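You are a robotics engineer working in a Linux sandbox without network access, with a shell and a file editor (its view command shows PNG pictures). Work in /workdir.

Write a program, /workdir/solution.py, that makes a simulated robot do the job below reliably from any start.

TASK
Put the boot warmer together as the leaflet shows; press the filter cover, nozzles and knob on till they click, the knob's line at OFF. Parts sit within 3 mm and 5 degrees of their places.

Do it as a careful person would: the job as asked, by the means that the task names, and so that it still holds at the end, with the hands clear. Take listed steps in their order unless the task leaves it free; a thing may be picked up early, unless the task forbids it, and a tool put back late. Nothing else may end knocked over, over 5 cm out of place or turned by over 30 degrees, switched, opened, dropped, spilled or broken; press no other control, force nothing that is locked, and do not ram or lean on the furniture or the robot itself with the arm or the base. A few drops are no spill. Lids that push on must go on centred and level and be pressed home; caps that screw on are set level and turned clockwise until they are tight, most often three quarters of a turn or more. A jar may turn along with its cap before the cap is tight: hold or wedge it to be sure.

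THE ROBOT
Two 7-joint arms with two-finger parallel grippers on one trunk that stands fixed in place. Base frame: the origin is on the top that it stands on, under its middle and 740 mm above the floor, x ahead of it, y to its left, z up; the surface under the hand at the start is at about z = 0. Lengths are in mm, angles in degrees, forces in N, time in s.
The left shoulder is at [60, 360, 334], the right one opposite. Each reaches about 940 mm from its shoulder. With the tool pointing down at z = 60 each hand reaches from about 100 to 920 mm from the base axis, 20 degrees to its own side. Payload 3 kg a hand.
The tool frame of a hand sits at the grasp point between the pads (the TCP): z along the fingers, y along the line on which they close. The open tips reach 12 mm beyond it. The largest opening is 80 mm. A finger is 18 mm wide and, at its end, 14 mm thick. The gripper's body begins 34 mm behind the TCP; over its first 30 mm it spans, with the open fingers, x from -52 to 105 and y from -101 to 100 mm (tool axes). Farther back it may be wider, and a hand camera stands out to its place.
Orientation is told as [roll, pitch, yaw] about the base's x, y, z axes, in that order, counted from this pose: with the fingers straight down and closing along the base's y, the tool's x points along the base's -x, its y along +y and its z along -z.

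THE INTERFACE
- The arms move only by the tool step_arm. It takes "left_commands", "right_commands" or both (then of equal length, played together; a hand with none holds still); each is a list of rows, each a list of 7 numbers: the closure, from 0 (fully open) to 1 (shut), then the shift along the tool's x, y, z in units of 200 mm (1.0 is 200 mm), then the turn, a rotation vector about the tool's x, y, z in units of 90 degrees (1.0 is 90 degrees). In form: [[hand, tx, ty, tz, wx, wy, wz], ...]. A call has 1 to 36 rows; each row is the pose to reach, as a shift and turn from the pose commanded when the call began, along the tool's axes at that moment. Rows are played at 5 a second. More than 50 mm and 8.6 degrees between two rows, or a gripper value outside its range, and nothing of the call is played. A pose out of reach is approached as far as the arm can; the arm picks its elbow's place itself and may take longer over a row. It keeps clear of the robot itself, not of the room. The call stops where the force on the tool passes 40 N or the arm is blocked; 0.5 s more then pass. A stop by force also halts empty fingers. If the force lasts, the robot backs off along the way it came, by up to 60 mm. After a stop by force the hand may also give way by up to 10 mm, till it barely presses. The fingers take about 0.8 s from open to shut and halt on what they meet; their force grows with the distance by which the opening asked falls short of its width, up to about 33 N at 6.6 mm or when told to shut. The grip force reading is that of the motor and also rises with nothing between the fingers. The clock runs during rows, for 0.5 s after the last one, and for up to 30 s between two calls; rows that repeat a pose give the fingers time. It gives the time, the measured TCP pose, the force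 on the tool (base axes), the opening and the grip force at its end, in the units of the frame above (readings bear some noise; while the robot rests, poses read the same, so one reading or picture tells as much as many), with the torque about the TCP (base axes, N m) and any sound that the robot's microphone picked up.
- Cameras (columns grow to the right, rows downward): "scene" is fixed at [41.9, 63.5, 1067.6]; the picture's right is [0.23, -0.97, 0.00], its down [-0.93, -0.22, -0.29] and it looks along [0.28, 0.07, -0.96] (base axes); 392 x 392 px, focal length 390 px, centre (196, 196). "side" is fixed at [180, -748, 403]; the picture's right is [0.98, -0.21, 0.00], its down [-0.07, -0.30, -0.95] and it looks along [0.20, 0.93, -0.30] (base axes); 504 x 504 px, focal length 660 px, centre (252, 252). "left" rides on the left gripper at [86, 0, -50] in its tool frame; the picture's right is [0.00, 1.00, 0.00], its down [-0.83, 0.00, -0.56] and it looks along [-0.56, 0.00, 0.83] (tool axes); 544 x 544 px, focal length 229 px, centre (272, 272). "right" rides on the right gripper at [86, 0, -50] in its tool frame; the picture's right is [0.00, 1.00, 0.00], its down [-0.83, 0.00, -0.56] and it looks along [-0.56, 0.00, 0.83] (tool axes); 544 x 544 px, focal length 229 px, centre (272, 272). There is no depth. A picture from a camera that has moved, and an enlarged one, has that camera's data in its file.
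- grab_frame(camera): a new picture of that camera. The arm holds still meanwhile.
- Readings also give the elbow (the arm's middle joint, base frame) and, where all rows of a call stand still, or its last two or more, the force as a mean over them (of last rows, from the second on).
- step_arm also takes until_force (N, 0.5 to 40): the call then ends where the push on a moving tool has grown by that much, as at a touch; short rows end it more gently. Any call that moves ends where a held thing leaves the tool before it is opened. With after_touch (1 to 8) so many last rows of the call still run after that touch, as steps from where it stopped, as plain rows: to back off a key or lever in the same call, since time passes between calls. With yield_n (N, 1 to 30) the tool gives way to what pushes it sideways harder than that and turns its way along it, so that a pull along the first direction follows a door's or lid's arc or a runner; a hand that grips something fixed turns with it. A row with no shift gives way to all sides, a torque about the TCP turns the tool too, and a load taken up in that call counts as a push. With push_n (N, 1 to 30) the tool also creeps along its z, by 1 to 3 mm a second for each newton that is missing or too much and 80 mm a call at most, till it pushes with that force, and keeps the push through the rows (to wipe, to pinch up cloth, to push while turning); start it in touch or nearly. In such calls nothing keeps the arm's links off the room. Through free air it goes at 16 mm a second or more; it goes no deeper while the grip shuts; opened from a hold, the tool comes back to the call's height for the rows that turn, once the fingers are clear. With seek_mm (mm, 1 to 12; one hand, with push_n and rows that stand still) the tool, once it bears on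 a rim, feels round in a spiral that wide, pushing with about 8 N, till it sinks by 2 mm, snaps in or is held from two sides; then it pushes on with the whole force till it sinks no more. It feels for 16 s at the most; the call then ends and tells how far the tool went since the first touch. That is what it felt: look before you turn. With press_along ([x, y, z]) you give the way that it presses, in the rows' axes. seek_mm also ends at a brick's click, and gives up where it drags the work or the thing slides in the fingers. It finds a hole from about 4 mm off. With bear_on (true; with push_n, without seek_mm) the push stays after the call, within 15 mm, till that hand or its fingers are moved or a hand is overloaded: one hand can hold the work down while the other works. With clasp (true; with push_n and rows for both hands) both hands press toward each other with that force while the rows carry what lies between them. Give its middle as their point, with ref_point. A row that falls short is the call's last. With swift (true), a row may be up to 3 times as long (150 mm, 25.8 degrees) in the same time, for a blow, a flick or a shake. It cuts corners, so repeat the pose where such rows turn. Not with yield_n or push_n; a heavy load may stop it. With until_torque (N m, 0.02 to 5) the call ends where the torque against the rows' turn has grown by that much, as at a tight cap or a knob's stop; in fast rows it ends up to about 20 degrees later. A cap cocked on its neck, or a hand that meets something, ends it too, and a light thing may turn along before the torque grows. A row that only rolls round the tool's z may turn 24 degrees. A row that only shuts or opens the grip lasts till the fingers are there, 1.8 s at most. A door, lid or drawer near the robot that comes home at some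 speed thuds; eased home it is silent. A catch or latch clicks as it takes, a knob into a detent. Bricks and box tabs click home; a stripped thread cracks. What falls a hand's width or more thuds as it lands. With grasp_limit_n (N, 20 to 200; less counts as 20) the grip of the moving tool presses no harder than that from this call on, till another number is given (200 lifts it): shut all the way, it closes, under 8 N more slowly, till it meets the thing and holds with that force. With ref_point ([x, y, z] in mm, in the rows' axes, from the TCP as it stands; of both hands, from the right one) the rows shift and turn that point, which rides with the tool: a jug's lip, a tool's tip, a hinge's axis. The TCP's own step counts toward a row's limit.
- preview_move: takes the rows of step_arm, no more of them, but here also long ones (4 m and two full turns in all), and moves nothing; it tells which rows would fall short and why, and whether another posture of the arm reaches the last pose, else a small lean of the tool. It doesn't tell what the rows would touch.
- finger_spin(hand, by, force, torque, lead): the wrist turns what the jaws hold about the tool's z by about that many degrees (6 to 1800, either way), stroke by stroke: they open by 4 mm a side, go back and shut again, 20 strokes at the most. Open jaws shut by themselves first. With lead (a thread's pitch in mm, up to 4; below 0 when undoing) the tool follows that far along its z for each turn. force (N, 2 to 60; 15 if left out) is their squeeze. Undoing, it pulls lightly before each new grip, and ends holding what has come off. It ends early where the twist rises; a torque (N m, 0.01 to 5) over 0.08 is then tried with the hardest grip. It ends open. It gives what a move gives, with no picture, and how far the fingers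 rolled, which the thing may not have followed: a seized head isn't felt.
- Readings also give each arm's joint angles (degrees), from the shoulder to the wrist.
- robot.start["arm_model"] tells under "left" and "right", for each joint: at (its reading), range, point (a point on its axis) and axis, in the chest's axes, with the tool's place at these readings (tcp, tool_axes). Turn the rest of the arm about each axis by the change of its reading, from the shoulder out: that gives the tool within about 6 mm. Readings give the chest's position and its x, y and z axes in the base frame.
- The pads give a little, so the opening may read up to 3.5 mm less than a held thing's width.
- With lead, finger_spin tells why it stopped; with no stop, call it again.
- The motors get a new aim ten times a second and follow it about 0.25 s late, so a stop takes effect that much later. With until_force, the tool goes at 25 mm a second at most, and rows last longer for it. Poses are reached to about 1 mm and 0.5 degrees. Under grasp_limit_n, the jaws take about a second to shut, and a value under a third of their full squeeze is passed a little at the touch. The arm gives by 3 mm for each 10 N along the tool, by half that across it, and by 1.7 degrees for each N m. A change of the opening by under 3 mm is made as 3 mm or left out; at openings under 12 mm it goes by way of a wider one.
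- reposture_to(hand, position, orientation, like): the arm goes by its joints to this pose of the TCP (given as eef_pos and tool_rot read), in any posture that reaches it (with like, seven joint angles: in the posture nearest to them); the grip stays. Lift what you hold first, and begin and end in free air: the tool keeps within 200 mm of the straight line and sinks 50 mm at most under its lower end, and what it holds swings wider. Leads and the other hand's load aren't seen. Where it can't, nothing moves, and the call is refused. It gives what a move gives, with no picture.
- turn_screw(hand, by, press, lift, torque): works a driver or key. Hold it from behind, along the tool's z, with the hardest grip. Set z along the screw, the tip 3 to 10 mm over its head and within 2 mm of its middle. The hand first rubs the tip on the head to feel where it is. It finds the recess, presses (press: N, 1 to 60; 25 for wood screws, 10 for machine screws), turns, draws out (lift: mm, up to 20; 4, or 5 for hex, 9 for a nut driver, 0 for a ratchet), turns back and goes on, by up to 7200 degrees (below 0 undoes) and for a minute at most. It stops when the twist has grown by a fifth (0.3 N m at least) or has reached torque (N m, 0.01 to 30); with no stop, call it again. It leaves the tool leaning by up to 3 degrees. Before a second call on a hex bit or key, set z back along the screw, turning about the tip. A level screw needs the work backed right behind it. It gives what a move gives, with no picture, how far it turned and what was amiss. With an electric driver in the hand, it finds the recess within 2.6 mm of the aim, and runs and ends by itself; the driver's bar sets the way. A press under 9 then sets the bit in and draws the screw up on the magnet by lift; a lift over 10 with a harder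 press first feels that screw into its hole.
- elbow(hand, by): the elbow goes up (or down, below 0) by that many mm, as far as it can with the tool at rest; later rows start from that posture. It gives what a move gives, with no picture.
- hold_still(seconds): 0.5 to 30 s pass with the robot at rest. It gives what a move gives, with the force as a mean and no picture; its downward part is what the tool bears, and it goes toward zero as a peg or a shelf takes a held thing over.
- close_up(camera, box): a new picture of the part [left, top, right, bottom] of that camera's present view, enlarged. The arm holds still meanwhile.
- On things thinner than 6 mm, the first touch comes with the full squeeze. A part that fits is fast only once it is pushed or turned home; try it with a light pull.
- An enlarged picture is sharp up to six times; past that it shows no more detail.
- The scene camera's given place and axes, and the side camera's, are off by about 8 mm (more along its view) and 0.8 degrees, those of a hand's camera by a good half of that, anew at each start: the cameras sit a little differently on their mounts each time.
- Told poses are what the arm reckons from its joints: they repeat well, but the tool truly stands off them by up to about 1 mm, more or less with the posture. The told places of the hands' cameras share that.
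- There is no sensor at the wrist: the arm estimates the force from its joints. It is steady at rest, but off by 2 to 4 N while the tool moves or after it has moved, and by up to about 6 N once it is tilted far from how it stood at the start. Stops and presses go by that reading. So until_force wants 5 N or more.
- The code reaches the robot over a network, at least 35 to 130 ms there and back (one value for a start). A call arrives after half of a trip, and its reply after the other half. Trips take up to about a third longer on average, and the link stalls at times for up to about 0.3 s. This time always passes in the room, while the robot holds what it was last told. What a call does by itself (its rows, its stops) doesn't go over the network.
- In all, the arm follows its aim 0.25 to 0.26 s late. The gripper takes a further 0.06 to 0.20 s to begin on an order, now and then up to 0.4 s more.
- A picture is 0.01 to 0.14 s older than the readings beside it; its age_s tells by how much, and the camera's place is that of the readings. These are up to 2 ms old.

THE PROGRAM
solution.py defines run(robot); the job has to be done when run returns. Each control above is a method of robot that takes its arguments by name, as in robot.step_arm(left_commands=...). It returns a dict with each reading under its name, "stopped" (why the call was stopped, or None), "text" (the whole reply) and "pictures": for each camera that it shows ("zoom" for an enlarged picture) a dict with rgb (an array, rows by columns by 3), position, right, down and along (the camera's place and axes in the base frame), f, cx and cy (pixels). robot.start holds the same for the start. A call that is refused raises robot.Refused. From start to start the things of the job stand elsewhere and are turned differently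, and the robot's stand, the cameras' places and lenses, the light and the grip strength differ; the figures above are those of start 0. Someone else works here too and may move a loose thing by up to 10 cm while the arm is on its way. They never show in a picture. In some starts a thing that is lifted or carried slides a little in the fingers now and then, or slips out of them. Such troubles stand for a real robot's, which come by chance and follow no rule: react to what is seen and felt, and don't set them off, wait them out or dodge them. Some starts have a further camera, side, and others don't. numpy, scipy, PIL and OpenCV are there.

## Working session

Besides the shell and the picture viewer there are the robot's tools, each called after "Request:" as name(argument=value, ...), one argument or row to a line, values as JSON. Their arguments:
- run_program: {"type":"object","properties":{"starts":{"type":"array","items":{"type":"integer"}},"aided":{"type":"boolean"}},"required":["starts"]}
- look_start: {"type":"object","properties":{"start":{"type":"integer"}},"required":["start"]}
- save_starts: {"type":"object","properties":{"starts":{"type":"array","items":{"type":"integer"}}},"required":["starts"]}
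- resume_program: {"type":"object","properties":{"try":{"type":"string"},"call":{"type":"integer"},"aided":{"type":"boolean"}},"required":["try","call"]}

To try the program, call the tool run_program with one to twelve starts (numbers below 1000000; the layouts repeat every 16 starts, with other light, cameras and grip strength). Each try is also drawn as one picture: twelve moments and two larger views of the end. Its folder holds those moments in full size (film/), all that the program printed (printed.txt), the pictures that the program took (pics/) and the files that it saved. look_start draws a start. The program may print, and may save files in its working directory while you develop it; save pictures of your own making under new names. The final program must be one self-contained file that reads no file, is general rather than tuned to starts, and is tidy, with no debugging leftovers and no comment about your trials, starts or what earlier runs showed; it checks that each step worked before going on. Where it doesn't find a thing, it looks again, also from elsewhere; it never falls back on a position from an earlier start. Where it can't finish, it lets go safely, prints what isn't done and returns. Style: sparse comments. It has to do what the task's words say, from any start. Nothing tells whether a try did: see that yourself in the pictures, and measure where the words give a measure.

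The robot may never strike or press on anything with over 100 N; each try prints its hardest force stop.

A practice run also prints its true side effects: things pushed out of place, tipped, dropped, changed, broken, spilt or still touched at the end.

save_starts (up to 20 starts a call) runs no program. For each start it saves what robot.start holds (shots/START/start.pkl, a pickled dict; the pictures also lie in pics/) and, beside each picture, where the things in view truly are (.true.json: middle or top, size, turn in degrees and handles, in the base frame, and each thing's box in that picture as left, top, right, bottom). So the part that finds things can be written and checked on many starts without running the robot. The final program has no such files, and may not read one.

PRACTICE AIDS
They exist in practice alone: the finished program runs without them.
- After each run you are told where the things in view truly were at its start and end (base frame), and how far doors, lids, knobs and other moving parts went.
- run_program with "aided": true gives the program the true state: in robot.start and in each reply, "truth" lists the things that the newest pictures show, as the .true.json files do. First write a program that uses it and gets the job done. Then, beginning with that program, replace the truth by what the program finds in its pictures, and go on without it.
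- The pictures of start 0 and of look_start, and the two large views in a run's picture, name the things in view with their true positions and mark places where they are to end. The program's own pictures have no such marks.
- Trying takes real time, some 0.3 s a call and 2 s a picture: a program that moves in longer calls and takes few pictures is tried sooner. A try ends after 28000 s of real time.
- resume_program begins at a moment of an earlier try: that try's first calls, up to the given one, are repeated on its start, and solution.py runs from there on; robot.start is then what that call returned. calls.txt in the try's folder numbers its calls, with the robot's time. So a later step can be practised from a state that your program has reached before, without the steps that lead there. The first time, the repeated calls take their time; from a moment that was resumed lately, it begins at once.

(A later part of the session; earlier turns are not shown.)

```bash
cd /workdir && cat src/g_task.py
```

```text
# ---------------------------------------------------------------- the job

ANY_SPIN = (0, 180, 25, -25, 155, -155, 60, -60, 120, -120)
# From the base's middle, for the left hand: the eye, the point looked at, and the tool's turns to choose from.
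VIEWPOINTS = [((-140, 370, 480), (-100, 290, 0), ANY_SPIN), ((-40, 560, 440), (-40, 370, 0), ANY_SPIN),
              ((90, 390, 480), (60, 300, 0), ANY_SPIN), ((70, 40, 450), (35, 12, 0), (0, 20, -20, 180)),
              ((-110, 90, 420), (-55, 27, 0), (70, 90, 50, 110, -70, -90))]
ENTERED = 8.0       # a part that stands less than this over its seat has found its way in
SEARCH_ORDER = (NOZZLE, FILTER, CARTRIDGE, KNOB, LONG_TUBE, COVER, SHORT_TUBE)


def shell_of(thing):
    return place(thing.T, np.vstack(thing.kind.pieces))


class Job:
    def __init__(self, robot):
        self.arms = Arms(robot)
        self.plan = self.arms.plan
        self.steps = leaflet_steps()
        self.way_out = None     # the hand that is down among the things, how far it has to rise, and to open
        self.way_back = None    # the transfer that would return the part in the hand
        self.handled = None     # the part that a hand last went for
        self.doubted = []       # places of things that seemed to have been moved

    def seat(self, step):
        return self.plan.base.T @ step.seat

    def fitted(self):
        return [step.part for step in self.steps if step.part]

    def tick_off(self, step, part):
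        step.part, part.fitted, part.T = part, True, self.seat(step)

    def move_base(self, T):
        self.plan.base.T = T
        for step in self.steps:
            if step.part:
                step.part.T = self.seat(step)

    # ------------------------------------------------------------ looking

    def look_round(self, middle, close=False):
        """Pictures from both hands all round the place; with close, enlarged ones of the base too."""
        views, zooms = [], []
        for hand, side in zip(HANDS, (1, -1)):
            for eye, target, spins in VIEWPOINTS:
                if self.arms.aim(hand, middle + np.multiply(eye, (1, side, 1)), middle + np.multiply(target, (1, side, 1)),
                                 side * np.array(spins)):
                    views.append(self.arms.picture(hand))
                    if close and eye[1] < 200:
                        zooms.append(self.arms.picture(hand, shell_of(self.plan.base)))
        return views, zooms

    def begin(self):
        arms, plan = self.arms, self.plan
        for hand in HANDS:
            arms.glide(hand, shifted(arms.tool(hand), 120 * Z))
        for hand in HANDS:
            arms.park(hand)
        plan.base = Chart([arms.picture("scene")]).find(BASE, usual_stances(BASE), 0.4)
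        for _ in range(3):
            if plan.base:
                views, zooms = self.look_round(plan.base.T[:3, 3], True)
                if calibrate(plan.base, zooms + views) > 0.5:
                    plan.home = plan.base.T
                    return self.take_stock(views, zooms)
            for camera in arms.cameras.values():
                camera.error = np.zeros(6)
            plan.base = Chart(self.look_round(400 * X)[0], plan.fixtures).find(BASE, usual_stances(BASE), 0.4)
        raise Trouble("the warmer's base can't be made out")

    def survey(self):
        """Finds everything anew."""
        arms, plan, base = self.arms, self.plan, self.plan.base
        for hand in HANDS:
            arms.park(hand)
        plan.unseen = plan.unseen + UNSEEN
        views, zooms = self.look_round(base.T[:3, 3], True)
        found = Chart(views, plan.fixtures).find(BASE, stances(BASE, range(-40, 41, 4), base.T[:3, :3]), 0.3)
        fits, before = [], base.T
        for T in [before] + ([found.T] if found else []):
            self.move_base(T)
            fits.append((settle_base(base, zooms, self.fitted(), (8, 8, 2))[0], base.T))
        share, T = max(fits, key=lambda fit: fit[0])
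        self.move_base(T if share > 0.4 else before)
        if share <= 0.4:
            raise Trouble("the warmer's base can't be made out")
        if gap_between(T, before)[0] > 10:
            plan.home = T
        self.take_stock(views, zooms)

    def take_stock(self, views, zooms):
        plan = self.plan
        chart, known = Chart(views, plan.fixtures), plan.loose() if plan.upset else []
        for thing in (plan.base, *self.fitted()):
            chart.add(thing)
        plan.things = chart.things
        step = next((step for step in self.steps if not step.part), None)
        if step and step.tried and (part := self.on_seat(step, zooms)):
            chart.add(part)
            if not step.clicks and (part.T - self.seat(step))[2, 3] < 2.5:
                self.tick_off(step, part)
        away = np.linalg.norm(GRID - plan.base.T[:3, 3], axis=-1)
        bias = -np.maximum(away - 350, 0) / 700
        chart.find(LEAFLET, usual_stances(LEAFLET), 0.05, bias)
        chart.find(BOARD, usual_stances(BOARD), 0.4, bias)
        for part in known:
            if part is not self.handled and chart.lacks(part.kind):
                chart.keep(part)

        def as_laid_out(kind):
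            return chart.find(kind, usual_stances(kind), 0.1, bias, self.confirm)

        def fallen(kind):
            part = next(filter(None, (self.inspect(kind, guesses) for guesses in chart.heaps(kind, bias)[:3])), None)
            if part:
                chart.add(part)
            return part

        for search, kind in itertools.product((fallen, as_laid_out) if plan.upset else (as_laid_out, fallen), SEARCH_ORDER):
            while chart.lacks(kind) and search(kind):
                pass
        plan.unseen = chart.clutter()
        plan.bare_table = GRID[::5, ::5][(chart.wood & grown(chart.table, -45) & (away < 480))[::5, ::5]]

    def on_seat(self, step, views):
        """The part that the views show on the step's seat, if any."""
        part = Thing(step.kind, self.seat(step))
        share, _ = adjust(part, in_views(all_edges, views, part, self.plan.things), slider(part), (1.5, 1.5, 2, 5), (8, 2, 1))
        return part if share > 0.55 and colour_share(part, views, self.plan.things) > 0.5 else None

    def close_look(self, part, eye, margin=6.0):
        """An enlarged picture of the part from the eye point, or None if no hand gets there."""
        for hand in sorted(HANDS, key=lambda h: abs(np.linalg.norm(part.middle - self.plan.chains[h].shoulder) - 450)):
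            if self.arms.aim(hand, eye, part.middle, ANY_SPIN):
                view = self.arms.picture(hand, shell_of(part), margin)
                if view.behind_robot(shell_of(part) - view.T[:3, 3]).mean() < 0.5:
                    return view
        return None

    def confirm(self, part, merit):
        """Takes a close look at a part that is doubtful or has to be turned a certain way."""
        if merit > 1.1 and part.upright and part.kind is not KNOB:
            return True
        view = self.close_look(part, part.middle * (1, 1, 0) + 380 * Z)
        if not view:
            return merit > 0.9
        share, _ = settle(part, [view], self.plan.things)
        if part.kind is KNOB:
            return knob_line(part, view)
        if not part.upright:
            which_way_up(part, [view], self.plan.things)
        return share + merit / 2 > 0.9

    def inspect(self, kind, guesses):
        """Looks from three sides at what may be a fallen part; returns the part if it is one."""
        part, things = Thing(kind, guesses[0]), self.plan.things
        eyes = part.middle * (1, 1, 0) + turn(Z, np.array([180, 60, 300, 120, 240, 0])) @ (240, 0, 370)
        eyes[:, 0] = eyes[:, 0].clip(100)
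        shell = place(part.T, kind.shell)
        eyes = sorted(eyes, key=lambda eye: covered(eye, shell - eye, solids_of(things), -2, 1).mean() > 0.4)
        views = list(itertools.islice(filter(None, (self.close_look(part, eye, 18) for eye in eyes)), 3))
        if not views or settle_tumbled(part, guesses, views, things) < 0.5 or colour_share(part, views, things) < 0.3:
            return None
        if kind is KNOB and part.upright and not any(knob_line(part, view) for view in views):
            return None
        self.plan.upset = True
        return part

    def watch(self, hand):
        """Makes sure that the things which the hand's camera shows near it have not been moved."""
        plan, view = self.plan, self.arms.picture(hand)
        for thing in (plan.base, *plan.loose()):
            near = room(self.arms.tool(hand)[None, None, :3, 3], thing.solids, 140.0)[0] < FAR
            if near and all(np.linalg.norm(thing.middle - place_) > 10 for place_ in self.doubted):
                before = thing.T
                share, sought = (settle_base if thing is plan.base else settle)(thing, [view], plan.things)
                thing.T = before
                if share < 0.3 and sought > 40:
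                    self.doubted.append(thing.middle)
                    raise Trouble(f"the {thing.kind.name} seems to have been moved")

    def find_base(self, hand):
        plan, before = self.plan, self.plan.base.T
        share, sought = settle_base(plan.base, [self.arms.picture(hand)], plan.things)
        if share < 0.42 or sought < 40:
            plan.base.T = before
            raise Trouble("the base is not where it was")
        self.move_base(plan.base.T)

    # ------------------------------------------------------------ handling

    def grasp(self, part, option):
        """Comes down on the part and shuts the jaws on it."""
        arms, plan, hand, grasp = self.arms, self.plan, option.hand, option.grasp
        arms.park(other_hand(hand))
        arms.jaws(hand, grasp.gap)
        plan.shunned.append((hand, part.T @ grasp.T))
        arms.travel(hand, option.q_above)
        plan.shunned.pop()
        arms.go(hand, shifted(part.T @ grasp.T, STAND_OFF * Z))
        self.watch(hand)
        if part.kind is COLLAR:
            seat = np.linalg.inv(plan.base.T) @ part.T
            self.find_base(hand)
            part.T = plan.base.T @ seat
        else:
            view, before = arms.picture(hand, shell_of(part), 20), part.T
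            if settle(part, [view], plan.things)[0] < 0.4:
                part.T = before
                raise Trouble(f"the {part.kind.name} is not where it was")
            if part.kind is KNOB and part.upright:
                knob_line(part, view)
        T = part.T @ grasp.T
        plan.shunned.append((hand, T))
        arms.go(hand, shifted(T, (STAND_OFF - 10) * Z), rest=0)
        self.way_out = hand, STAND_OFF, grasp.gap
        arms.go(hand, T, 10, 1, until_force=10)
        arms.jaws(hand, 0, grasp_limit_n=20 if part.kind in (FILTER, COLLAR) else 200)
        if not -4 - 22 * part.kind.soft < arms.gap(hand) - grasp.width < 2:
            raise Trouble(f"no hold on the {part.kind.name}")
        plan.shunned.pop()
        T = arms.tool(hand)
        part.T = shifted(part.T, -T[:3, 1] * (T[:3, 1] @ (part.middle - T[:3, 3])))
        arms.hold(hand, part)

    def sight_hold(self, view=None):
        """Measures how the part sits in the hand; False if that stays doubtful."""
        arms, part, hand = self.arms, self.arms.held, self.arms.holder
        view, before = view or arms.picture(hand, shell_of(part), 40), part.T
        share = settle_held(part, arms.tool(hand), arms.gap(hand), view, self.plan.things)
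        if share < 0.3:
            part.T = before
        elif part.kind is KNOB and part.upright:
            knob_line(part, view)
        arms.hold(hand, part)
        return share > 0.5

    def check_hold(self, view=None):
        if not self.sight_hold(view):
            raise Trouble(f"the {self.arms.held.kind.name} can't be made out in the hand")

    def back_out(self):
        hand, rise, gap = self.way_out
        if not self.arms.held:
            self.arms.jaws(hand, gap)
        self.arms.glide(hand, shifted(self.arms.tool(hand), rise * Z), 15, 1)
        self.way_out = None

    def let_go(self):
        self.arms.held = None
        self.back_out()

    def carry_over(self, transfer, rise):
        """Takes the held part through free air to this far over its goal."""
        arms, put = self.arms, transfer.put
        T = shifted(transfer.goal @ transfer.spin @ np.linalg.inv(arms.grip), rise * Z)
        q, arrived = self.plan.chains[put.hand].solve(T, [put.q_above])
        arms.travel(put.hand, q[0] if arrived[0] else put.q_above)

    def bring(self, transfer, rise, spins):
        """Carries the part over its goal, with a new plan whenever it has swung round in the fingers."""
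        arms, part = self.arms, transfer.part
        look = self.sight_hold if part.tumbled else self.check_hold
        for leg in range(4):
            if gap_between(transfer.put.grasp.T @ arms.grip, transfer.spin)[1] > 7:
                transfer = self.plan.onward(part, transfer.pick, arms.grip, transfer.goal, rise, spins, transfer.tip)
                if not transfer:
                    break
            elif leg:
                return transfer
            self.carry_over(transfer, rise)
            look()
        raise Trouble(f"the {part.kind.name} has swung round in the fingers")

    def carry_to(self, T, rise, **options):
        self.arms.go(self.arms.holder, shifted(T @ np.linalg.inv(self.arms.grip), rise * Z), **options)

    def sight_seat(self, step, views):
        """The step's seat as these views show it: on the base, or for a nozzle on its tube."""
        plan, seat = self.plan, self.seat(step)
        host = plan.base
        if step.kind is NOZZLE:
            host = min((t for t in self.fitted() if t.kind in TUBES), key=lambda t: np.linalg.norm((t.T - seat)[:2, 3]))
        before = host.T
        share, _ = (settle_base(host, views, plan.things, (1.5, 1.5, 0.3)) if host is plan.base
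                    else settle(host, views, plan.things, 4))
        seen, host.T = host.T @ np.linalg.inv(before) @ seat, before
        return seen if share > 0.4 else seat

    def line_up(self, step, spin):
        """Brings the held part just over its seat; returns the seat as the hand's camera sees it."""
        arms, hand, part = self.arms, self.arms.holder, self.arms.held
        self.carry_to(self.seat(step) @ spin, step.depth + HOVER - 8)
        self.find_base(hand)
        self.carry_to(self.seat(step) @ spin, step.depth + 9)
        mouth = place(self.seat(step), ring(32, step.depth))
        views = [arms.picture(hand, np.vstack([mouth, shell_of(part)])), arms.picture(hand)]
        self.check_hold(views[0])
        seat = self.sight_seat(step, views) @ spin
        self.carry_to(seat, step.depth + 4)
        if np.linalg.norm((part.T - seat)[:2, 3]) > 0.5:
            self.carry_to(seat, step.depth + 2)
        return seat

    def push_home(self, step, seat, seek):
        """Lowers the held part on to its seat and presses it; returns how far above its place it stays."""
        arms, hand, part = self.arms, self.arms.holder, self.arms.held

        def height():
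            return part.T[2, 3] - seat[2, 3]

        arms.clicked = False
        arms.glide(hand, shifted(seat @ np.linalg.inv(arms.grip), -5 * Z), 3, until_force=8)
        if height() > ENTERED:
            arms.bear_down(hand, 10, seek_mm=seek)
        if part.kind is not KNOB and (-7 if step.clicks else 2) < height() < max(step.depth - 4, ENTERED):
            arms.bear_down(hand, 29 if step.clicks else 15)
        if arms.clicked:
            return 0.0
        self.check_hold()
        return height()

    def fit(self, step, transfer):
        arms, part, hand, rise = self.arms, transfer.part, transfer.pick.hand, step.depth + HOVER
        for seek in (3, 5, 8):
            seat = self.line_up(step, transfer.spin)
            self.way_out, step.tried = (hand, rise, transfer.pick.grasp.gap), True
            height = self.push_home(step, seat, seek)
            if height < ENTERED:
                break
            self.back_out()
        else:
            raise Trouble(f"the {part.kind.name} does not go in")
        self.let_go()
        part.T = shifted(seat, height * Z)
        if not arms.clicked:
            seen = self.look_at_seat(part, seat, hand)
            if step.clicks or max(height, seen) > 3:
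                self.press(step, part, seat, hand)
        self.tick_off(step, part)

    def look_at_seat(self, part, seat, hand):
        """Makes sure that the part has stayed on its seat, the right way round; returns how high it seems to stand."""
        view = self.arms.picture(hand, shell_of(part), 20)
        share, _ = adjust(part, in_views(all_edges, [view], part, self.plan.things), slider(part), (1, 1, 1, 4), (6, 2, 1))
        if share < 0.3:
            raise Trouble(f"the {part.kind.name} does not sit in its place")
        if part.kind is KNOB and knob_line(part, view) and gap_between(part.T, seat)[1] > 3:
            raise Trouble("the knob's line is not at OFF")
        return part.T[2, 3] - seat[2, 3]

    def press(self, step, part, seat, hand):
        """Presses the part home with the fingertips, which can't turn it as the pads may."""
        arms = self.arms
        arms.jaws(hand, 6)
        T = arms.tool(hand)
        lowest = place(T, (9 * np.clip(-20 * T[2, 0], -1, 1), 0, 12))[0]
        home = shifted(T, seat[:3, 3] + part.kind.height * Z - lowest)
        arms.go(hand, shifted(home, (ENTERED + 5) * Z))
        self.way_out = hand, HOVER + ENTERED, 6
        arms.glide(hand, shifted(home, -5 * Z), 3, until_force=8)
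        arms.bear_down(hand, 29 if step.clicks else 12)
        if step.clicks and not arms.clicked:
            arms.glide(hand, shifted(arms.tool(hand), -12 * Z), 1)
        height = (arms.tool(hand) - home)[2, 3]
        self.let_go()
        if not (arms.clicked if step.clicks else height < 3):
            raise Trouble(f"the {part.kind.name} does not go home")

    def put_down(self, transfer):
        arms, part, hand = self.arms, self.arms.held, transfer.put.hand
        goal = transfer.goal @ transfer.spin
        self.carry_to(goal, 20, stride=15)
        self.way_out = hand, STAND_OFF, transfer.pick.grasp.gap
        arms.glide(hand, shifted(goal @ np.linalg.inv(arms.grip), -8 * Z), 3, until_force=6)
        part.T = shifted(goal, (part.T - goal)[:3, 3] * (1, 1, 0))
        self.let_go()

    def slide(self, transfer):
        arms, plan, collar, hand = self.arms, self.plan, transfer.part, transfer.pick.hand
        before = collar.T[:3, 3]
        shift = (transfer.goal[:3, 3] - before) * (1, 1, 0)
        goal = shifted(arms.tool(hand), shift + 3 * unit(shift))
        for _ in range(12):
            if (transfer.goal - collar.T)[:3, 3] @ unit(shift) > 3:
                arms.glide(hand, goal, 3, 2, until_force=25)
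        self.move_base(dragged(plan.base.T, before, collar.T[:3, 3] - before))
        self.let_go()
        self.find_base(hand)

    def rake(self, transfer, part, shift):
        """Pushes the part along the table with the foot of the held tube, and looks where it has got to."""
        arms, hand = self.arms, self.arms.holder
        self.watch(hand)
        self.way_out = hand, STAND_OFF, transfer.pick.grasp.gap
        self.carry_to(transfer.goal @ transfer.spin, 0, stride=5, until_force=10)
        part.T = shifted(part.T, shift)
        arms.glide(hand, shifted(arms.tool(hand), shift), 3, 2, until_force=12)
        arms.glide(hand, shifted(arms.tool(hand), -8 * unit(shift)), 8)
        self.free_hands()
        self.survey()

    def advance(self, step):
        """Makes one move toward the step: of its part, or of something in the way."""
        arms, seat = self.arms, self.seat(step)
        transfer = self.plan.next_transfer(step, seat) if self.plan.loose(step.kind) else None
        if not transfer:
            self.plan.shunned.clear()
            raise Trouble(f"no {step.kind.name} can be found and reached")
        part = self.handled = transfer.part
        tumbled = part.tumbled
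        self.grasp(part, transfer.pick)
        if part.kind is COLLAR:
            return self.slide(transfer)
        self.way_back = Transfer(part, part.T, transfer.pick, transfer.pick, 0)
        self.back_out()
        sure = self.sight_hold()
        if part.upright and (not sure or gap_between(np.linalg.inv(arms.grip), transfer.pick.grasp.T)[0] > 10):
            self.put_down(self.way_back)
        elif transfer.goal is seat:
            self.fit(step, self.bring(transfer, step.depth + HOVER, step.kind.spins))
        elif transfer.stroke:
            self.rake(self.bring(transfer, STAND_OFF, 24), *transfer.stroke)
        else:
            self.put_down(self.bring(transfer, STAND_OFF, 24))
            if tumbled:
                self.survey()

    def free_hands(self):
        """Backs out of whatever the hand was at, and sets down what it holds."""
        arms = self.arms
        if arms.held and arms.held.kind is COLLAR:
            arms.held = None
        if self.way_out:
            self.back_out()
        if arms.held:
            transfer = self.plan.put_away(arms.held, self.way_back.pick, arms.grip) or self.way_back
            self.plan.shunned.append((arms.holder, transfer.goal @ transfer.put.grasp.T))
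            self.carry_over(transfer, STAND_OFF)
            self.sight_hold()
            self.put_down(transfer)
            self.plan.shunned.pop()

    def complete(self, step):
        """Works at the step till it is done; after any trouble it looks at everything again."""
        troubles, unsure = 0, False
        for _ in range(30):
            try:
                if unsure:
                    self.free_hands()
                    self.survey()
                else:
                    self.advance(step)
                unsure = False
            except (Trouble, ValueError) as trouble:
                troubles, unsure = troubles + 1, True
                if troubles > 6:
                    raise
                print(f"{trouble}; looking again")
            if step.part:
                return
        raise Trouble(f"the {step.kind.name} can't be brought to its place")

    def withdraw(self):
        for _ in range(3):
            try:
                self.free_hands()
                for hand in HANDS:
                    self.arms.park(hand)
                return
            except (Trouble, ValueError) as trouble:
                print(f"the hands are not clear yet: {trouble}")

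    def run(self):
        try:
            self.begin()
            for step in self.steps:
                self.complete(step)
        except Exception as trouble:
            print(f"stopped: {trouble}")
            print("not fitted: " + ", ".join(step.kind.name for step in self.steps if not step.part))
        self.withdraw()


def run(robot):
    Job(robot).run()
```

```bash
cd /workdir && sed -n 1,330p src/e_vision.py
```

```text
# ---------------------------------------------------------------- pictures

# Log ratios of red and of blue to green, and log brightness, all against the table's wood; then their spreads.
PALETTE = {"wood": [(0.0, 0.0, -0.1, 0.035, 0.045, 0.35), (-0.035, 0.07, 0.2, 0.03, 0.04, 0.17)],
           "brown": [(0.16, -0.03, -0.5, 0.045, 0.09, 0.25), (0.2, -0.13, -0.9, 0.05, 0.09, 0.3)],
           "white": [(-0.12, 0.22, 0.1, 0.04, 0.06, 0.38)],
           "dark": [(-0.175, 0.325, -0.8, 0.035, 0.04, 0.5), (-0.07, 0.18, -1.5, 0.08, 0.11, 0.45)],
           "orange": [(0.43, -0.46, -0.55, 0.09, 0.2, 0.45)], "red": [(0.7, 0.13, -0.35, 0.24, 0.14, 0.55)],
           "blue": [(-0.64, 0.84, -0.45, 0.13, 0.13, 0.6)], "teal": [(-0.85, 0.27, -0.35, 0.2, 0.09, 0.6)],
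           "yellow": [(0.1, -0.75, -0.1, 0.07, 0.3, 0.4)]}
LABEL = {name: number for number, name in enumerate([*PALETTE, "hidden"])}


class Camera:
    def __init__(self, mount=None):
        self.mount = mount          # its told pose in the tool's frame
        self.error = np.zeros(6)    # how it truly sits: a shift in mm and a turn in degrees
        self.wood = np.array([0.19, -0.29, 4.8])


def nudge(offset):
    return pose(offset[:3], Rotation.from_rotvec(offset[3:], degrees=True).as_matrix())


def told_pose(picture):
    axes = np.array([picture["right"], picture["down"], picture["along"]]).T
    return pose(picture["position"], Rotation.from_matrix(axes).as_matrix())


def sample(image, pixels):
    grid = (pixels - 0.5).astype(np.float32).reshape(len(pixels), -1, 2)
    values = cv2.remap(image, grid, None, cv2.INTER_LINEAR, borderMode=cv2.BORDER_REPLICATE)
    return values.reshape(pixels.shape[:-1] + image.shape[2:])


class View:
    """A picture, with the camera that took it and the robot's own solids and spheres as they stood."""

    def __init__(self, picture, camera, hand=(), arms=np.zeros((0, 4))):
        self.rgb, self.camera, self.hand, self.arms = np.asarray(picture["rgb"]), camera, hand, arms
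        self.told, self.f = told_pose(picture), picture["f"]
        self.centre = np.array([picture["cx"], picture["cy"]])
        self.size = np.array(self.rgb.shape[1::-1])

    @property
    def T(self):
        return self.told @ nudge(self.camera.error)

    def project(self, points):
        T = self.T
        p = (points - T[:3, 3]) @ T[:3, :3]
        return self.centre + self.f * p[..., :2] / np.maximum(p[..., 2:], 1.0)

    def rays(self, pixels):
        T = self.T
        return (pixels - self.centre) / self.f @ T[:3, :2].T + T[:3, 2]

    def coarse_rays(self):
        axes = [(np.arange(n // 4) + 0.5) * n / (n // 4) for n in self.size]
        return self.rays(np.stack(np.meshgrid(*axes), -1))

    def behind_robot(self, rays):
        eye = self.T[:3, 3]
        near = np.linalg.norm(self.arms[:, :3] - eye, axis=1) < self.arms[:, 3] + 10
        centres, radii = self.arms[~near, :3] - eye, self.arms[~near, 3]
        along = unit(rays) @ centres.T
        hidden = ((along > 0) & ((centres ** 2).sum(1) - along ** 2 < radii ** 2)).any(-1)
        return hidden | covered(eye, rays, self.hand, 1.5)

    def shows(self, points, solids, margin=4.0):
        """Which of the points are in the picture, with neither the robot nor the solids before them."""
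        eye, pixels = self.T[:3, 3], self.project(points)
        inside = ((pixels > margin) & (pixels < self.size - margin)).all(-1) & ((points - eye) @ self.T[:3, 2] > 15)
        return inside & ~covered(eye, points - eye, [*solids, *self.hand], 1.5, 1.0)

    def logs(self):
        return np.log(np.float32(self.rgb) + 10)

    def tones(self):
        r, g, b = np.moveaxis(np.log(cv2.GaussianBlur(np.float32(self.rgb), (0, 0), 0.7) + 3), -1, 0)
        return np.stack([r - g, b - g, (r + g + b) / 3], -1)

    def balance(self):
        """Learns from this picture how its camera shows the table."""
        tones = self.tones()[::3, ::3].reshape(-1, 3)
        tones = tones[(abs(tones[:, :2] - (0.19, -0.3)) < 0.19).all(1)]
        warmth = tones[:, 0] - tones[:, 1]
        near = warmth > 0.3
        if near.sum() > self.size.prod() / 150:
            near &= warmth >= np.percentile(warmth[near], 60)
            for _ in range(3):
                self.camera.wood = np.median(tones[near], 0)
                near = np.linalg.norm(tones[:, :2] - self.camera.wood[:2], axis=1) < 0.08
        return self

    def shares(self):
        """How well each pixel fits each colour of the palette, as shares of 255."""
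        tones = self.tones() - np.float32(self.camera.wood)
        fits = [sum((1 + (((tones - shade[:3]) / shade[3:]) ** 2).sum(-1) / 8) ** -5.5 / shade[3:].prod() ** 0.5
                    for shade in np.float32(shades)) for shades in PALETTE.values()]
        total = sum(fits)
        return np.array([np.uint8(255 * fit / total + 0.5) for fit in fits])

    def share(self, colour):
        return self.shares[LABEL[colour]] / np.float32(255)

    def over_grid(self, image, z, outside):
        """What an image of this view has for each cell of the grid at this height, and how deep in the view that lies."""
        T, scale = self.T, len(image) / self.size[1]
        lens = np.array([[scale * self.f, 0, scale * self.centre[0] - 0.5], [0, scale * self.f, scale * self.centre[1] - 0.5], Z])
        plane = lens @ T[:3, :3].T @ np.array([CELL * X, CELL * Y, GRID[0, 0] + z * Z - T[:3, 3]]).T
        layer = cv2.warpPerspective(image, plane, GRID.shape[1::-1], borderValue=outside,
                                    flags=cv2.INTER_NEAREST | cv2.WARP_INVERSE_MAP)
        rows, columns = np.ogrid[:len(layer), :layer.shape[1]]
        depth = plane[2, 0] * columns + plane[2, 1] * rows + plane[2, 2]
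        layer[depth < 20] = outside
        return layer, depth

    def enlarged(self, mask):
        return cv2.resize(np.float32(mask), tuple(map(int, self.size))) > 0.3

    def labels(self):
        return np.uint8(np.where(self.enlarged(self.behind_robot(self.coarse_rays())), LABEL["hidden"], self.shares.argmax(0)))


def covered(eye, rays, solids, grow=0.0, within=np.inf):
    hit = np.zeros(rays.shape[:-1], bool)
    for solid in solids:
        hit |= solid.entry(eye, rays, grow) < within
    return hit


def solids_of(things, *but):
    return [solid for thing in things if thing not in but for solid in thing.solids]


# ---------------------------------------------------------------- fitting shapes to edges

class Edges:
    """Points on a thing's edges in its own frame, and how clearly a view shows an edge along the line across each."""

    def __init__(self, view, T, points, normals, reach):
        self.view, self.points, self.normals = view, points, normals
        self.pixels = view.project(place(T, points))
        self.scale = view.f / ((place(T, points) - view.T[:3, 3]) @ view.T[:3, 2])
        span = np.clip(reach * self.scale.mean(), 2, 250)
        self.step = np.clip(span / 20, 0.45, 3)
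        self.offsets = self.step * np.arange(-int(span / self.step) - 4, int(span / self.step) + 5)

    def rise(self, image, blur=2.0):
        """By how much the image steps up along each line."""
        lines = self.pixels[:, None] + self.offsets[:, None] * self.normals[:, None]
        aside = max(1.2, self.step) * self.normals[:, None, ::-1] * (1, -1)
        values = np.mean([sample(image, lines + side * aside) for side in (-1, 0, 1)], 0)
        return 2.5 * blur * gaussian_filter1d(values, blur, axis=1, order=1, mode="nearest")

    def rate(self, clarity):
        """Takes the clearest place on each line for the edge."""
        self.clarity = clarity
        values = clarity * (1 - 0.3 * (self.offsets / self.offsets[-1]) ** 2)
        rows, best = np.arange(len(values)), values[:, 1:-1].argmax(1) + 1
        a, b, c = (values[rows, best + k] for k in (-1, 0, 1))
        self.shifts = self.offsets[best] + self.step * np.clip(0.5 * (a - c) / np.minimum(a - 2 * b + c, -1e-9), -1, 1)
        self.found = (b >= a) & (b >= c) & (b > 0.15)
        return self

    def moved(self, T):
        """How far along its line each point lies, in pixels, with the thing at T."""
        return ((self.view.project(place(T, self.points)) - self.pixels) * self.normals).sum(1)

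    def misses(self, T, slack):
        """How far the points lie off the edges found, in units of the slack (mm) and the picture's own blur."""
        return ((self.moved(T) - self.shifts) / np.hypot(slack * self.scale, 0.35))[self.found]

    def support(self, moved):
        columns = np.clip(np.int32((moved - self.offsets[0]) / self.step + 0.5), 0, len(self.offsets) - 1)
        return self.clarity[np.arange(len(self.points)), columns].sum(-1)


def outline(view, pieces, T, count):
    """Points spread along the outline of the convex pieces, and its outward normals in the picture."""
    hulls, points, normals = [], [], []
    for piece in pieces:
        pixels = view.project(place(T, piece))
        order = cv2.convexHull(np.float32(pixels), clockwise=False, returnPoints=False).ravel()
        hulls.append(np.float32(pixels[order]))
        sides = np.roll(pixels[order], -1, 0) - pixels[order]
        lengths = np.r_[0, np.linalg.norm(sides, axis=1).cumsum()]
        spacing = max(lengths[-1] / count, 2.0) if len(hulls) == 1 else spacing
        side, part = np.divmod(np.interp(np.arange(spacing / 2, lengths[-1], spacing), lengths, np.arange(len(lengths))), 1)
        side = side.astype(int)
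        start, end = piece[order][side], np.roll(piece[order], -1, 0)[side]
        points.append(start + part[:, None] * (end - start))
        normals.append(unit(sides[side][:, ::-1] * (1, -1)))
    owner = np.repeat(np.arange(len(pieces)), [len(p) for p in points])
    points, normals = np.vstack(points), np.vstack(normals)
    beyond = view.project(place(T, points)) + 1.5 * normals
    free = np.array([all(k == own or cv2.pointPolygonTest(hull, tuple(pixel), False) < 0 for k, hull in enumerate(hulls))
                     for own, pixel in zip(owner, beyond)], bool)
    return points[free], normals[free]


def outline_edges(view, thing, solids, reach):
    """Looks within reach (mm) of the thing's expected outline for edges, most of all where its colour ends."""
    T, kind = thing.T, thing.kind
    points, normals = outline(view, kind.pieces, T, 140 if kind.size.max() > 90 else 70)
    keep = view.shows(place(T, points), solids)
    if keep.any():
        edges = Edges(view, T, points[keep], normals[keep], reach)
        contrast = np.linalg.norm(edges.rise(view.logs), axis=2)
        fading = -edges.rise(view.share(kind.colour), max(3.0, 0.8 * edges.scale.mean() / edges.step))
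        yield edges.rate(contrast / (contrast + 0.15) * (0.4 + 0.6 * np.clip(1.5 * fading, -0.4, 1)))


def edges_along(view, T, points, ways, faces, reach):
    """Lines across a curve on a face of the thing at T, each pointing the given way."""
    pixels, inward, onward = (view.project(place(T, points + 0.1 * way)) for way in (0, ways, np.cross(faces, ways)))
    normals = unit((onward - pixels)[:, ::-1] * (1, -1))
    return Edges(view, T, points, normals * np.sign(((inward - pixels) * normals).sum(1))[:, None], reach)


def shown_marks(view, T, marks, solids):
    """Of each mark on a thing at T: the image that it shows in, and its points, ways and normals that are in sight."""
    for colour, points, ways, faces in marks:
        facing = (unit(view.T[:3, 3] - place(T, points)) * (faces @ T[:3, :3].T)).sum(1) > 0.04
        keep = facing & view.shows(place(T, points), solids)
        if keep.any():
            yield view.share(colour) if colour else view.logs.mean(2), points[keep], ways[keep], faces[keep]


def mark_edges(view, thing, solids, reach):
    """Looks within reach (mm) for the rims and bands that the thing shows inside its outline."""
    for image, *mark in shown_marks(view, thing.T, thing.kind.marks, solids):
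        edges = edges_along(view, thing.T, *mark, reach)
        rise = edges.rise(image).clip(0)
        yield edges.rate(rise / (rise + 0.2))


def all_edges(view, thing, solids, reach):
    return [*outline_edges(view, thing, solids, reach), *mark_edges(view, thing, solids, reach)]


def held_edges(view, part, solids, reach):
    """All edges of a part in the air; of a tube also the far opening, where the view goes through the bore."""
    yield from all_edges(view, part, solids, reach)
    out, eye = ring(1, 0, 96), place(np.linalg.inv(part.T), view.T[:3, 3])[0]
    at_top = BORE * out + (eye - BORE * out) * part.kind.height / max(eye[2], 1)
    out = out[np.linalg.norm(at_top[:, :2], axis=1) < BORE - 2]
    if part.kind in TUBES and len(out) > 30:
        edges = edges_along(view, part.T, BORE * out, out, Z, reach)
        rise = abs(edges.rise(view.logs.mean(2)))
        yield edges.rate(rise / (rise + 0.2))


def search(thing, edges, move, leeway):
    """The offsets at which the edges together show most clearly."""
    slopes = []
    for step in 1e-3 * np.diag(leeway):
        move(step)
        slopes.append([e.moved(thing.T) / 1e-3 for e in edges])
    random, best = np.random.default_rng(0), np.zeros((1, len(leeway)))
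    for count, spread in ((5000, 0.6), (1500, 0.12), (1000, 0.04)):
        trials = np.vstack([best, best[random.integers(len(best), size=count)] + random.normal(0, spread, (count, len(leeway)))])
        support = sum(e.support(trials @ np.array(slope)) for e, slope in zip(edges, zip(*slopes)))
        best = trials[np.argsort(-support / (1 + 0.05 * (trials ** 2).sum(1)))[:25]]
    return best[0] * leeway


def adjust(thing, measure, move, leeway, reaches, before=0.0):
    """Fits the offsets that `move` applies to the edges that `measure` finds, in ever narrower searches.

    Returns the share of the edge points that agree, and how many were sought."""
    leeway, offsets = np.array(leeway, float), np.zeros(len(leeway))
    move(offsets)
    for stage, reach in enumerate(reaches):
        edges, slack = measure(reach), max(reach / 4, 0.2)
        if not edges:
            return 0.0, 0

        def misses(offsets):
            move(offsets)
            return np.concatenate([e.misses(thing.T, slack) for e in edges])

        if stage == 0 and len(leeway) < 6:
            offsets = search(thing, edges, move, leeway)
        else:
            now = misses(offsets)
            slopes = np.array([misses(offsets + step) - now for step in 1e-3 * np.diag(leeway)]).T / 1e-3
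            step, pull = np.zeros(len(leeway)), 9.0
            for _ in range(8):
                weighted = slopes.T / (1 + (now + slopes @ step) ** 2)
                step = -np.linalg.solve(weighted @ slopes + pull * np.eye(len(step)),
                                        weighted @ now + pull * (before + offsets) / leeway)
            offsets = offsets + step * leeway
        move(offsets)
    sought = sum(len(e.points) for e in edges)
    return sum((abs(e.misses(thing.T, 0.22)) < 2.2).sum() for e in edges) / sought, sought


def slider(thing):
    """Moves the thing by offsets in x, y, its turn about z, and z."""
    start, middle = thing.T, thing.middle

    def move(offsets):
        x, y, spin, z = np.r_[offsets, 0, 0][:4]
        thing.T = pose(middle + (x, y, z), turn(Z, spin)) @ shifted(start, -middle)
    return move


def in_views(find, views, thing, things):
    solids = solids_of(things, thing)
    return lambda reach: [edges for view in views for edges in find(view, thing, solids, reach)]


def settle(thing, views, things, reach=8.0):
    """Fits the place of a resting thing to its edges."""
    leeway = [0.7 * reach, 0.7 * reach, 8][:2 if thing.kind.round and abs(thing.T[2, 2]) > 0.9 else 3]
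    return adjust(thing, in_views(all_edges, views, thing, things), slider(thing), leeway, (1.5 * reach, 2, 1.2, 0.8))


def settle_base(base, views, things, leeway=(5, 5, 1.5)):
    """Fits the base's place to its own edges and to those of the parts on it."""
    seats = [(t.kind, np.linalg.inv(base.T) @ t.T) for t in things if t.fitted]
    others = [t for t in things if not t.fitted and t.kind is not BASE]

    def measure(reach):
        riders = [Thing(kind, base.T @ seat) for kind, seat in seats]
```

```bash
cd /workdir && sed -n 331,660p src/e_vision.py
```

```text
        found = in_views(all_edges, views, base, others + riders)(reach)
        for rider, (_, seat) in zip(riders, seats):
            for edges in in_views(all_edges, views, rider, [base, *others, *riders])(reach):
                edges.points = place(seat, edges.points)
                found.append(edges)
        return found

    return adjust(base, measure, slider(base), leeway, (2.5 * leeway[0], 1.5, 1, 0.7))


def settle_held(part, tool, gap, view, things):
    """Fits how the part sits between the pads: they let it slide in their plane and turn about their line."""
    before, best = part.T, (-1.0, part.T)
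    squash = np.diag([1, (gap + 1) / part.kind.size[0] if part.kind.soft else 1, 1, 1])
    firm, loose = (1.5, 1.2, 1.2, 0.5), (6, 1.2, 6, 7)
    guesses = [(0, 0, firm, 0), *((sink, 0, firm, 0.04 + 0.008 * abs(sink)) for sink in (4, -4, 8, -8, 12, 16, 20, 24)),
               (0, 0, loose, 0.2 if part.kind is LONG_TUBE else 0.12)]
    if part.kind in TUBES:
        guesses += [(0, side * swing, loose, 0.22) for swing in range(8, 81, 8) for side in (-1, 1)]
    for sink, swing, leeway, handicap in guesses:
        grip = pose(R=turn(Y, swing)) @ np.linalg.inv(tool) @ shifted(before, -sink * Z)

        def move(offsets):
            part.T = tool @ nudge(np.r_[offsets[:3], 0, offsets[3], 0]) @ squash @ grip

        if best[0] + handicap < 0.97:
            share, _ = adjust(part, in_views(held_edges, [view], part, things), move, leeway, (2.5 * leeway[0], 2, 1.2, 0.8))
            if share - handicap > best[0]:
                best = share - handicap, part.T @ np.linalg.inv(squash @ grip) @ grip
    share, part.T = best
    if part.kind.soft and gap_between(part.T, before)[0] < 4:   # squeezed foam shows its place less well than it was taken
        part.T = before
    return share


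def colour_share(thing, views, things):
    """How much of what the views show of the thing has its colour."""
    points, colours = place(thing.T, 0.8 * thing.kind.shell + 0.2 * thing.kind.middle), []
    for view in views:
        pixels = view.project(points[view.shows(points, solids_of(things, thing))]).astype(int)
        colours += list(view.labels[pixels[:, 1], pixels[:, 0]] == LABEL[thing.kind.colour])
    return sum(colours) / max(len(colours), 12)


def knob_line(knob, view):
    """Turns the knob's frame so that its y runs along the white line on its top; False if none shows."""
    steps = np.arange(-13.5, 13.6, 0.15)
    top = np.stack(np.meshgrid(steps, steps, KNOB.height), -1)[:, :, 0]
    inside = (np.hypot(top[..., 0], top[..., 1]) < 13.5) & view.shows(place(knob.T, top), [])
    if inside.mean() < 0.4:
        return False
    red = np.float32(sample(view.tones()[..., 0], view.project(place(knob.T, top))))
    red[~inside] = np.median(red[inside])
    pale = cv2.morphologyEx(red, cv2.MORPH_BLACKHAT, cv2.getStructuringElement(cv2.MORPH_ELLIPSE, (35, 35))) * inside
    _, patches = cv2.connectedComponents(np.uint8(pale > 0.55 * pale.max()))
    line = top[patches == patches.flat[pale.argmax()]][:, :2]
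    if pale.max() < 0.12 or len(line) < 300:
        return False
    spreads, axes = np.linalg.eigh(np.cov(line.T))
    way = axes[:, 1] * np.sign(axes[:, 1] @ line.mean(0))
    if spreads[1] < 5 * spreads[0] or way @ unit(line.mean(0)) < 0.93:
        return False
    knob.T = knob.T @ pose(R=turn(Z, np.degrees(np.arctan2(way[1], way[0])) - 90))
    return True


def which_way_up(part, views, things):
    """Flips the part's frame so that its signs lie where the views show them; in doubt, toward upright."""
    def evidence(T):
        total = 3 * T[2, 2]
        for view in views:
            slips = skin((-1.2, -1.2, -1.2), (1.2, 1.2, 1.2), 0.8)[:, None]
            for image, points, ways, _ in shown_marks(view, T, part.kind.signs, solids_of(things, part)):
                light, dark = (sample(image, view.project(place(T, points + slips + side * ways))) for side in (1, -1))
                total += (np.tanh((light - dark) / 0.15) - 0.35).sum(1).max()
        return total

    part.T = max((part.T @ flip for flip in part.kind.flips()), key=evidence)


def settle_tumbled(part, guesses, views, things):
    """Fits the pose of a part that may lie in any attitude, from each of the guesses; returns the best share."""
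    kind = part.kind

    def fit(T, reaches):
        middle = place(T, kind.middle)[0]

        def move(offsets):
            part.T = shifted(nudge(offsets) @ shifted(T, -middle), middle)

        return adjust(part, in_views(all_edges, views, part, things), move, [8] * 3 + [20] * 3, reaches)[0], part.T

    fits = sorted((fit(T, (8, 5, 3, 2)) for T in guesses), key=lambda entry: -entry[0])
    share, part.T = max((fit(T @ flip, (4, 2, 1.2, 0.8)) for _, T in fits[:3] for flip in kind.flips()), key=lambda entry: entry[0])
    if kind is not NOZZLE:
        which_way_up(part, views, things)
    free, flat = part.T, kind.resting(kind.level(part.T[:3, :3]))
    if gap_between(flat, free)[1] < 15:
        lift = part.middle - place(flat, kind.middle)[0]
        part.T = shifted(flat, lift * (1, 1, lift[2] > 4))
        leeway = (2, 2, 5, 2)[:3 + (lift[2] > 4)]
        if adjust(part, in_views(all_edges, views, part, things), slider(part), leeway, (4, 2, 1.2, 0.8))[0] < share - 0.1:
            part.T = free
    return share


def calibrate(base, views):
    """Fits the base's place together with how the cameras of the views sit on their mounts."""
    cameras = list(dict.fromkeys(view.camera for view in views))

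    def stage(measure, reaches, T, errors):
        base.T = T
        slide = slider(base)

        def move(offsets):
            slide(offsets[:3])
            for camera, error in zip(cameras, errors + offsets[3:].reshape(-1, 6)):
                camera.error = error

        leeway = np.array([30, 30, 5] + [5, 5, 8, 0.5, 0.5, 0.5] * len(cameras))
        share = adjust(base, in_views(measure, views, base, []), move, leeway, reaches, np.r_[0, 0, 0, errors.ravel()])[0]
        return share, base.T, np.array([camera.error for camera in cameras])

    _, T, errors = stage(outline_edges, (30, 18, 10, 5, 3, 3), base.T, np.array([camera.error for camera in cameras]))
    flips = [stage(mark_edges, (3, 2, 1.5), T @ pose(R=turn(Z, flip)), errors) for flip in (0, 180)]
    return stage(mark_edges, (1.5, 1, 1, 1), *max(flips, key=lambda fit: fit[0])[1:])[0]


# ---------------------------------------------------------------- finding things

CELL = 4.0
GRID = np.stack(np.meshgrid(np.arange(-40, 740, CELL), np.arange(-800, 1100, CELL), 0.0), -1)[:, :, 0]


def cells(points):
    return (points[..., :2] - GRID[0, 0, :2]) / CELL


def footprint(points, shape=GRID.shape[:2]):
    mask = np.zeros(shape, np.uint8)
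    return cv2.fillConvexPoly(mask, cv2.convexHull(np.int32(np.round(16 * points))), 1, shift=4)


def grown(mask, by):
    size = 2 * round(abs(by) / CELL) + 1
    disc = cv2.getStructuringElement(cv2.MORPH_ELLIPSE, (size, size))
    return (cv2.dilate if by > 0 else cv2.erode)(np.uint8(mask), disc) > 0


def mean_over(image, mask):
    return cv2.filter2D(np.float32(image), -1, np.float32(mask) / max(mask.sum(), 1), borderType=cv2.BORDER_CONSTANT)


def fill(volume, kind, start):
    """How well the kind's shape can take up the high values near the start, and no more; then the poses that do best."""
    def mean_at(T, points):
        spots = (place(T, points) - GRID[0, 0])[..., ::-1] / CELL
        return map_coordinates(volume, np.moveaxis(spots, -1, 0), order=1, cval=-1).mean(-1)

    shell, random = kind.shell - kind.middle, np.random.default_rng(0)
    poses = np.array([pose(start, R) for R in Rotation.random(40, random).as_matrix()])
    for spread in np.geomspace(1, 0.15, 12) * kind.size.max() / 8:
        shifts, spins = random.normal(0, spread, (2, len(poses), 30, 3)) * (np.arange(30) > 0)[:, None]
        trials = shifted(np.repeat(poses[:, None], 30, 1), shifts)
        trials[..., :3, :3] = turn(spins.reshape(-1, 3), 1).reshape(-1, 30, 3, 3) @ trials[..., :3, :3]
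        poses = trials[np.arange(len(poses)), mean_at(trials, shell - 2 * np.sign(shell)).argmax(1)]
    scores = mean_at(poses, 0.7 * shell) - np.maximum(mean_at(poses, shell + 12 * np.sign(shell)) + 0.5, 0)
    return scores.max(), poses[np.argsort(-scores)[:24]] @ pose(-kind.middle)


class Chart:
    """What a set of views says about the space over the table, leaving out what known things account for."""

    def __init__(self, views, fixtures=()):
        self.views, self.labels = views, [view.labels.copy() for view in views]
        self.rays = [view.coarse_rays() for view in views]
        self.things = []
        self.wood = (self.layers(0.0) == LABEL["wood"]).any(0)
        patches = cv2.findNonZero(np.uint8(grown(grown(self.wood, -12), 12)))
        self.table = footprint(patches[:, 0]) > 0 if patches is not None else self.wood
        self.ground = self.wood | ~self.table
        for view, rays, labels in zip(views, self.rays, self.labels):
            eye = view.T[:3, 3]
            spots = cells(eye - rays * eye[2] / np.minimum(rays[..., 2:], -1e-3))
            floor = view.enlarged(sample(np.float32(self.table), np.clip(spots, -1, 1e4) + 0.5) < 0.5)
            labels[floor & (labels == LABEL["white"])] = LABEL["hidden"]
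        self.fixtures = [solid for solid in fixtures if solid is not TABLE]
        self.account_for(self.fixtures, PALETTE.keys() - {"wood"})
        for solid in self.fixtures:
            self.ground |= solid.distance(GRID + 60 * Z) < 25

    def layers(self, z):
        """The label that each view shows for each cell at this height."""
        return np.array([view.over_grid(labels, z, LABEL["hidden"])[0] for view, labels in zip(self.views, self.labels)])

    def account_for(self, solids, colours):
        for view, rays, labels in zip(self.views, self.rays, self.labels):
            mask = view.enlarged(covered(view.T[:3, 3], rays, solids, 2.0))
            labels[mask & np.isin(labels, [LABEL[colour] for colour in colours])] = LABEL["hidden"]

    def add(self, thing):
        self.things.append(thing)
        self.account_for(thing.solids, {LEAFLET: PALETTE, BOARD: []}.get(thing.kind, [thing.kind.colour]))
        self.ground |= grown(footprint(cells(place(thing.T, np.vstack(thing.kind.pieces)))), 8)

    def votes(self, colour, z):
        """From 1 where all views show the colour at this height, to -1 where all see through to the table."""
        worth = np.zeros(len(LABEL), np.float32)
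        worth[[LABEL["wood"], LABEL["brown"]]] = -1
        worth[LABEL[colour]] = 1
        layers = self.layers(z)
        return worth[layers].sum(0) / np.maximum((layers != LABEL["hidden"]).sum(0), min(3, len(layers)))

    def floors(self, kind):
        on_board = np.zeros_like(self.wood)
        for board in [thing for thing in self.things if thing.kind is BOARD and kind in KIT]:
            on_board = board.solids[0].distance(GRID + 8 * Z) < 1
            yield BOARD.height, on_board
        yield 0.0, self.table & ~on_board

    def candidates(self, kind, stances, bias):
        """The poses, each a stance shifted over the table or the peg board, that fit the views best."""
        votes, found = functools.lru_cache(None)(lambda z: self.votes(kind.colour, z)), []
        for stance in stances:
            solid, points = kind.solids[0].at(stance), place(stance, np.vstack(kind.pieces))
            top = kind.height if kind is LEAFLET else 2 * solid.centre[2]
            half = int(abs(points[:, :2]).max() / CELL) + 5
            steps = np.arange(-half, half + 1) * CELL
            patch = np.stack(np.meshgrid(steps, steps, 0.0), -1)[:, :, 0]
            heights = np.round(top * np.array([0.3, 0.7] if top < 70 else [0.12, 0.37, 0.62, 0.87]))
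            foot = footprint(points[:, :2] / CELL + half, patch.shape[:2]) > 0
            around = mean_over(self.ground, grown(foot, 12) & ~grown(foot, 4)) - 1 + bias
            if kind not in KIT:
                around += 0.3 - mean_over(self.wood, foot & ~grown(foot, -12))
            for floor, allowed in self.floors(kind):
                inside = [mean_over(votes(z + floor), solid.distance(patch + z * Z) < -2) for z in heights]
                score = np.where(allowed, np.mean(inside, 0) + around, -1)
                for _ in range(5):
                    cell = np.unravel_index(score.argmax(), score.shape)
                    found.append((score[cell], shifted(stance, GRID[cell] + floor * Z)))
                    cv2.circle(score, tuple(map(int, cell[::-1])), 7, -1, -1)
        return sorted(found, key=lambda entry: -entry[0])

    def find(self, kind, stances, least, bias=0.0, confirm=lambda thing, merit: True):
        """Adds the confirmed thing of this kind whose colour and edges show best; None if there is none."""
        solids, found = solids_of(self.things), []
        for score, T in self.candidates(kind, stances, bias):
            thing = Thing(kind, T)
            known = any(np.linalg.norm(thing.middle - t.middle) < min(kind.size.min(), 32) and thing.upright == t.upright
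                        for _, t in found)
            if score > least and len(found) < 5 and not known and room(place(T[None], kind.shell), solids)[0] > -7:
                found.append((score + settle(thing, self.views, self.things, 7 if kind in KIT else 14)[0], thing))
                least = max(least, score - 0.35)
        for merit, thing in sorted(found, key=lambda entry: -entry[0]):
            if confirm(thing, merit):
                self.add(thing)
                return thing
        return None

    def keep(self, part):
        """Adds a part that was found before if the views still show it there."""
        if (room(part.middle[None, None], solids_of(self.things))[0] > 0
                and settle(part, self.views, self.things, 3)[0] > (0.33 if part.kind in TUBES else 0.52)
                and colour_share(part, self.views, self.things) > 0.55):
            self.add(part)

    def lacks(self, kind):
        return sum(thing.kind is kind for thing in self.things) < KIT[kind]

    def volume(self, kind):
        """For the space over the table, from 1 where all views that see it show the kind's colour, to -1 where none does."""
        heights, solids = np.arange(0, 200, CELL), self.fixtures + solids_of(self.things)
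        total, count = np.zeros((2, len(heights), *GRID.shape[:2]), np.float32)
        for view, rays, labels in zip(self.views, self.rays, self.labels):
            known = np.float32(np.min([solid.entry(view.T[:3, 3], rays) for solid in solids], 0))
            alike = view.labels == LABEL[kind.colour]
            worth = np.float32(np.where(alike, labels != LABEL["hidden"], -1.0 * (view.labels != LABEL["hidden"])))
            for level, z in enumerate(heights):
                votes, depth = view.over_grid(worth, z, 0)
                votes *= depth < view.over_grid(known, z, 0)[0] + 3
                total[level] += votes
                count[level] += votes != 0
        return (total - 1) / (count + 1)

    def heaps(self, kind, bias):
        """For the places where the kind's colour is left over, the best first: poses in any attitude that fill them."""
        volume, found = self.volume(kind), []
        width = int(0.7 * kind.size.min() / CELL)
        cores = uniform_filter(volume, width) - 0.5 * uniform_filter(volume, 4 * width) + bias
        for _ in range(8):
            z, y, x = cell = np.unravel_index(cores.argmax(), cores.shape)
            cores[tuple(slice(max(k - 10, 0), k + 11) for k in cell)] = -np.inf
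            score, poses = fill(volume, kind, GRID[y, x] + CELL * z * Z)
            if score + bias[y, x] > 0.1:
                found.append((score + bias[y, x], poses))
        found.sort(key=lambda entry: -entry[0])
        middles = [place(poses[0], kind.middle) for _, poses in found]
        return [poses for k, (_, poses) in enumerate(found)
                if all(np.linalg.norm(middles[k] - other) > kind.size.min() for other in middles[:k])]

    def clutter(self):
        """Boxes round whatever else hides the table."""
        holes = grown(grown(~self.ground, 4), -4)
        count, patches, boxes, _ = cv2.connectedComponentsWithStats(np.uint8(grown(grown(holes, -8), 8)))
        heights = np.zeros(GRID.shape[:2])
        for z in np.arange(12.0, 289, 12):
            heights[(heights == z - 12) & ~(self.layers(z) == LABEL["wood"]).any(0)] = z
        return [Solid(GRID[y, x] - (2, 2, 0), GRID[y + h - 1, x + w - 1] + (2, 2, 6 + np.percentile(heights[patches == k], 97)))
                for k, (x, y, w, h, _) in enumerate(boxes) if k]


def stances(kind, yaws, R=np.eye(3)):
    return [kind.resting(turn(Z, yaw) @ R) for yaw in yaws]


def usual_stances(kind):
    if kind is LEAFLET:
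        return [pose(R=turn(Z, yaw)) for yaw in range(-120, -59, 3)]
    upright = stances(kind, (0,) if kind.round else range(0, 90 if kind is BOARD else 180, 6 if kind is BASE else 15))
    return upright + stances(kind, range(0, 180, 9), turn(Y, 90)) if kind in TUBES else upright
```

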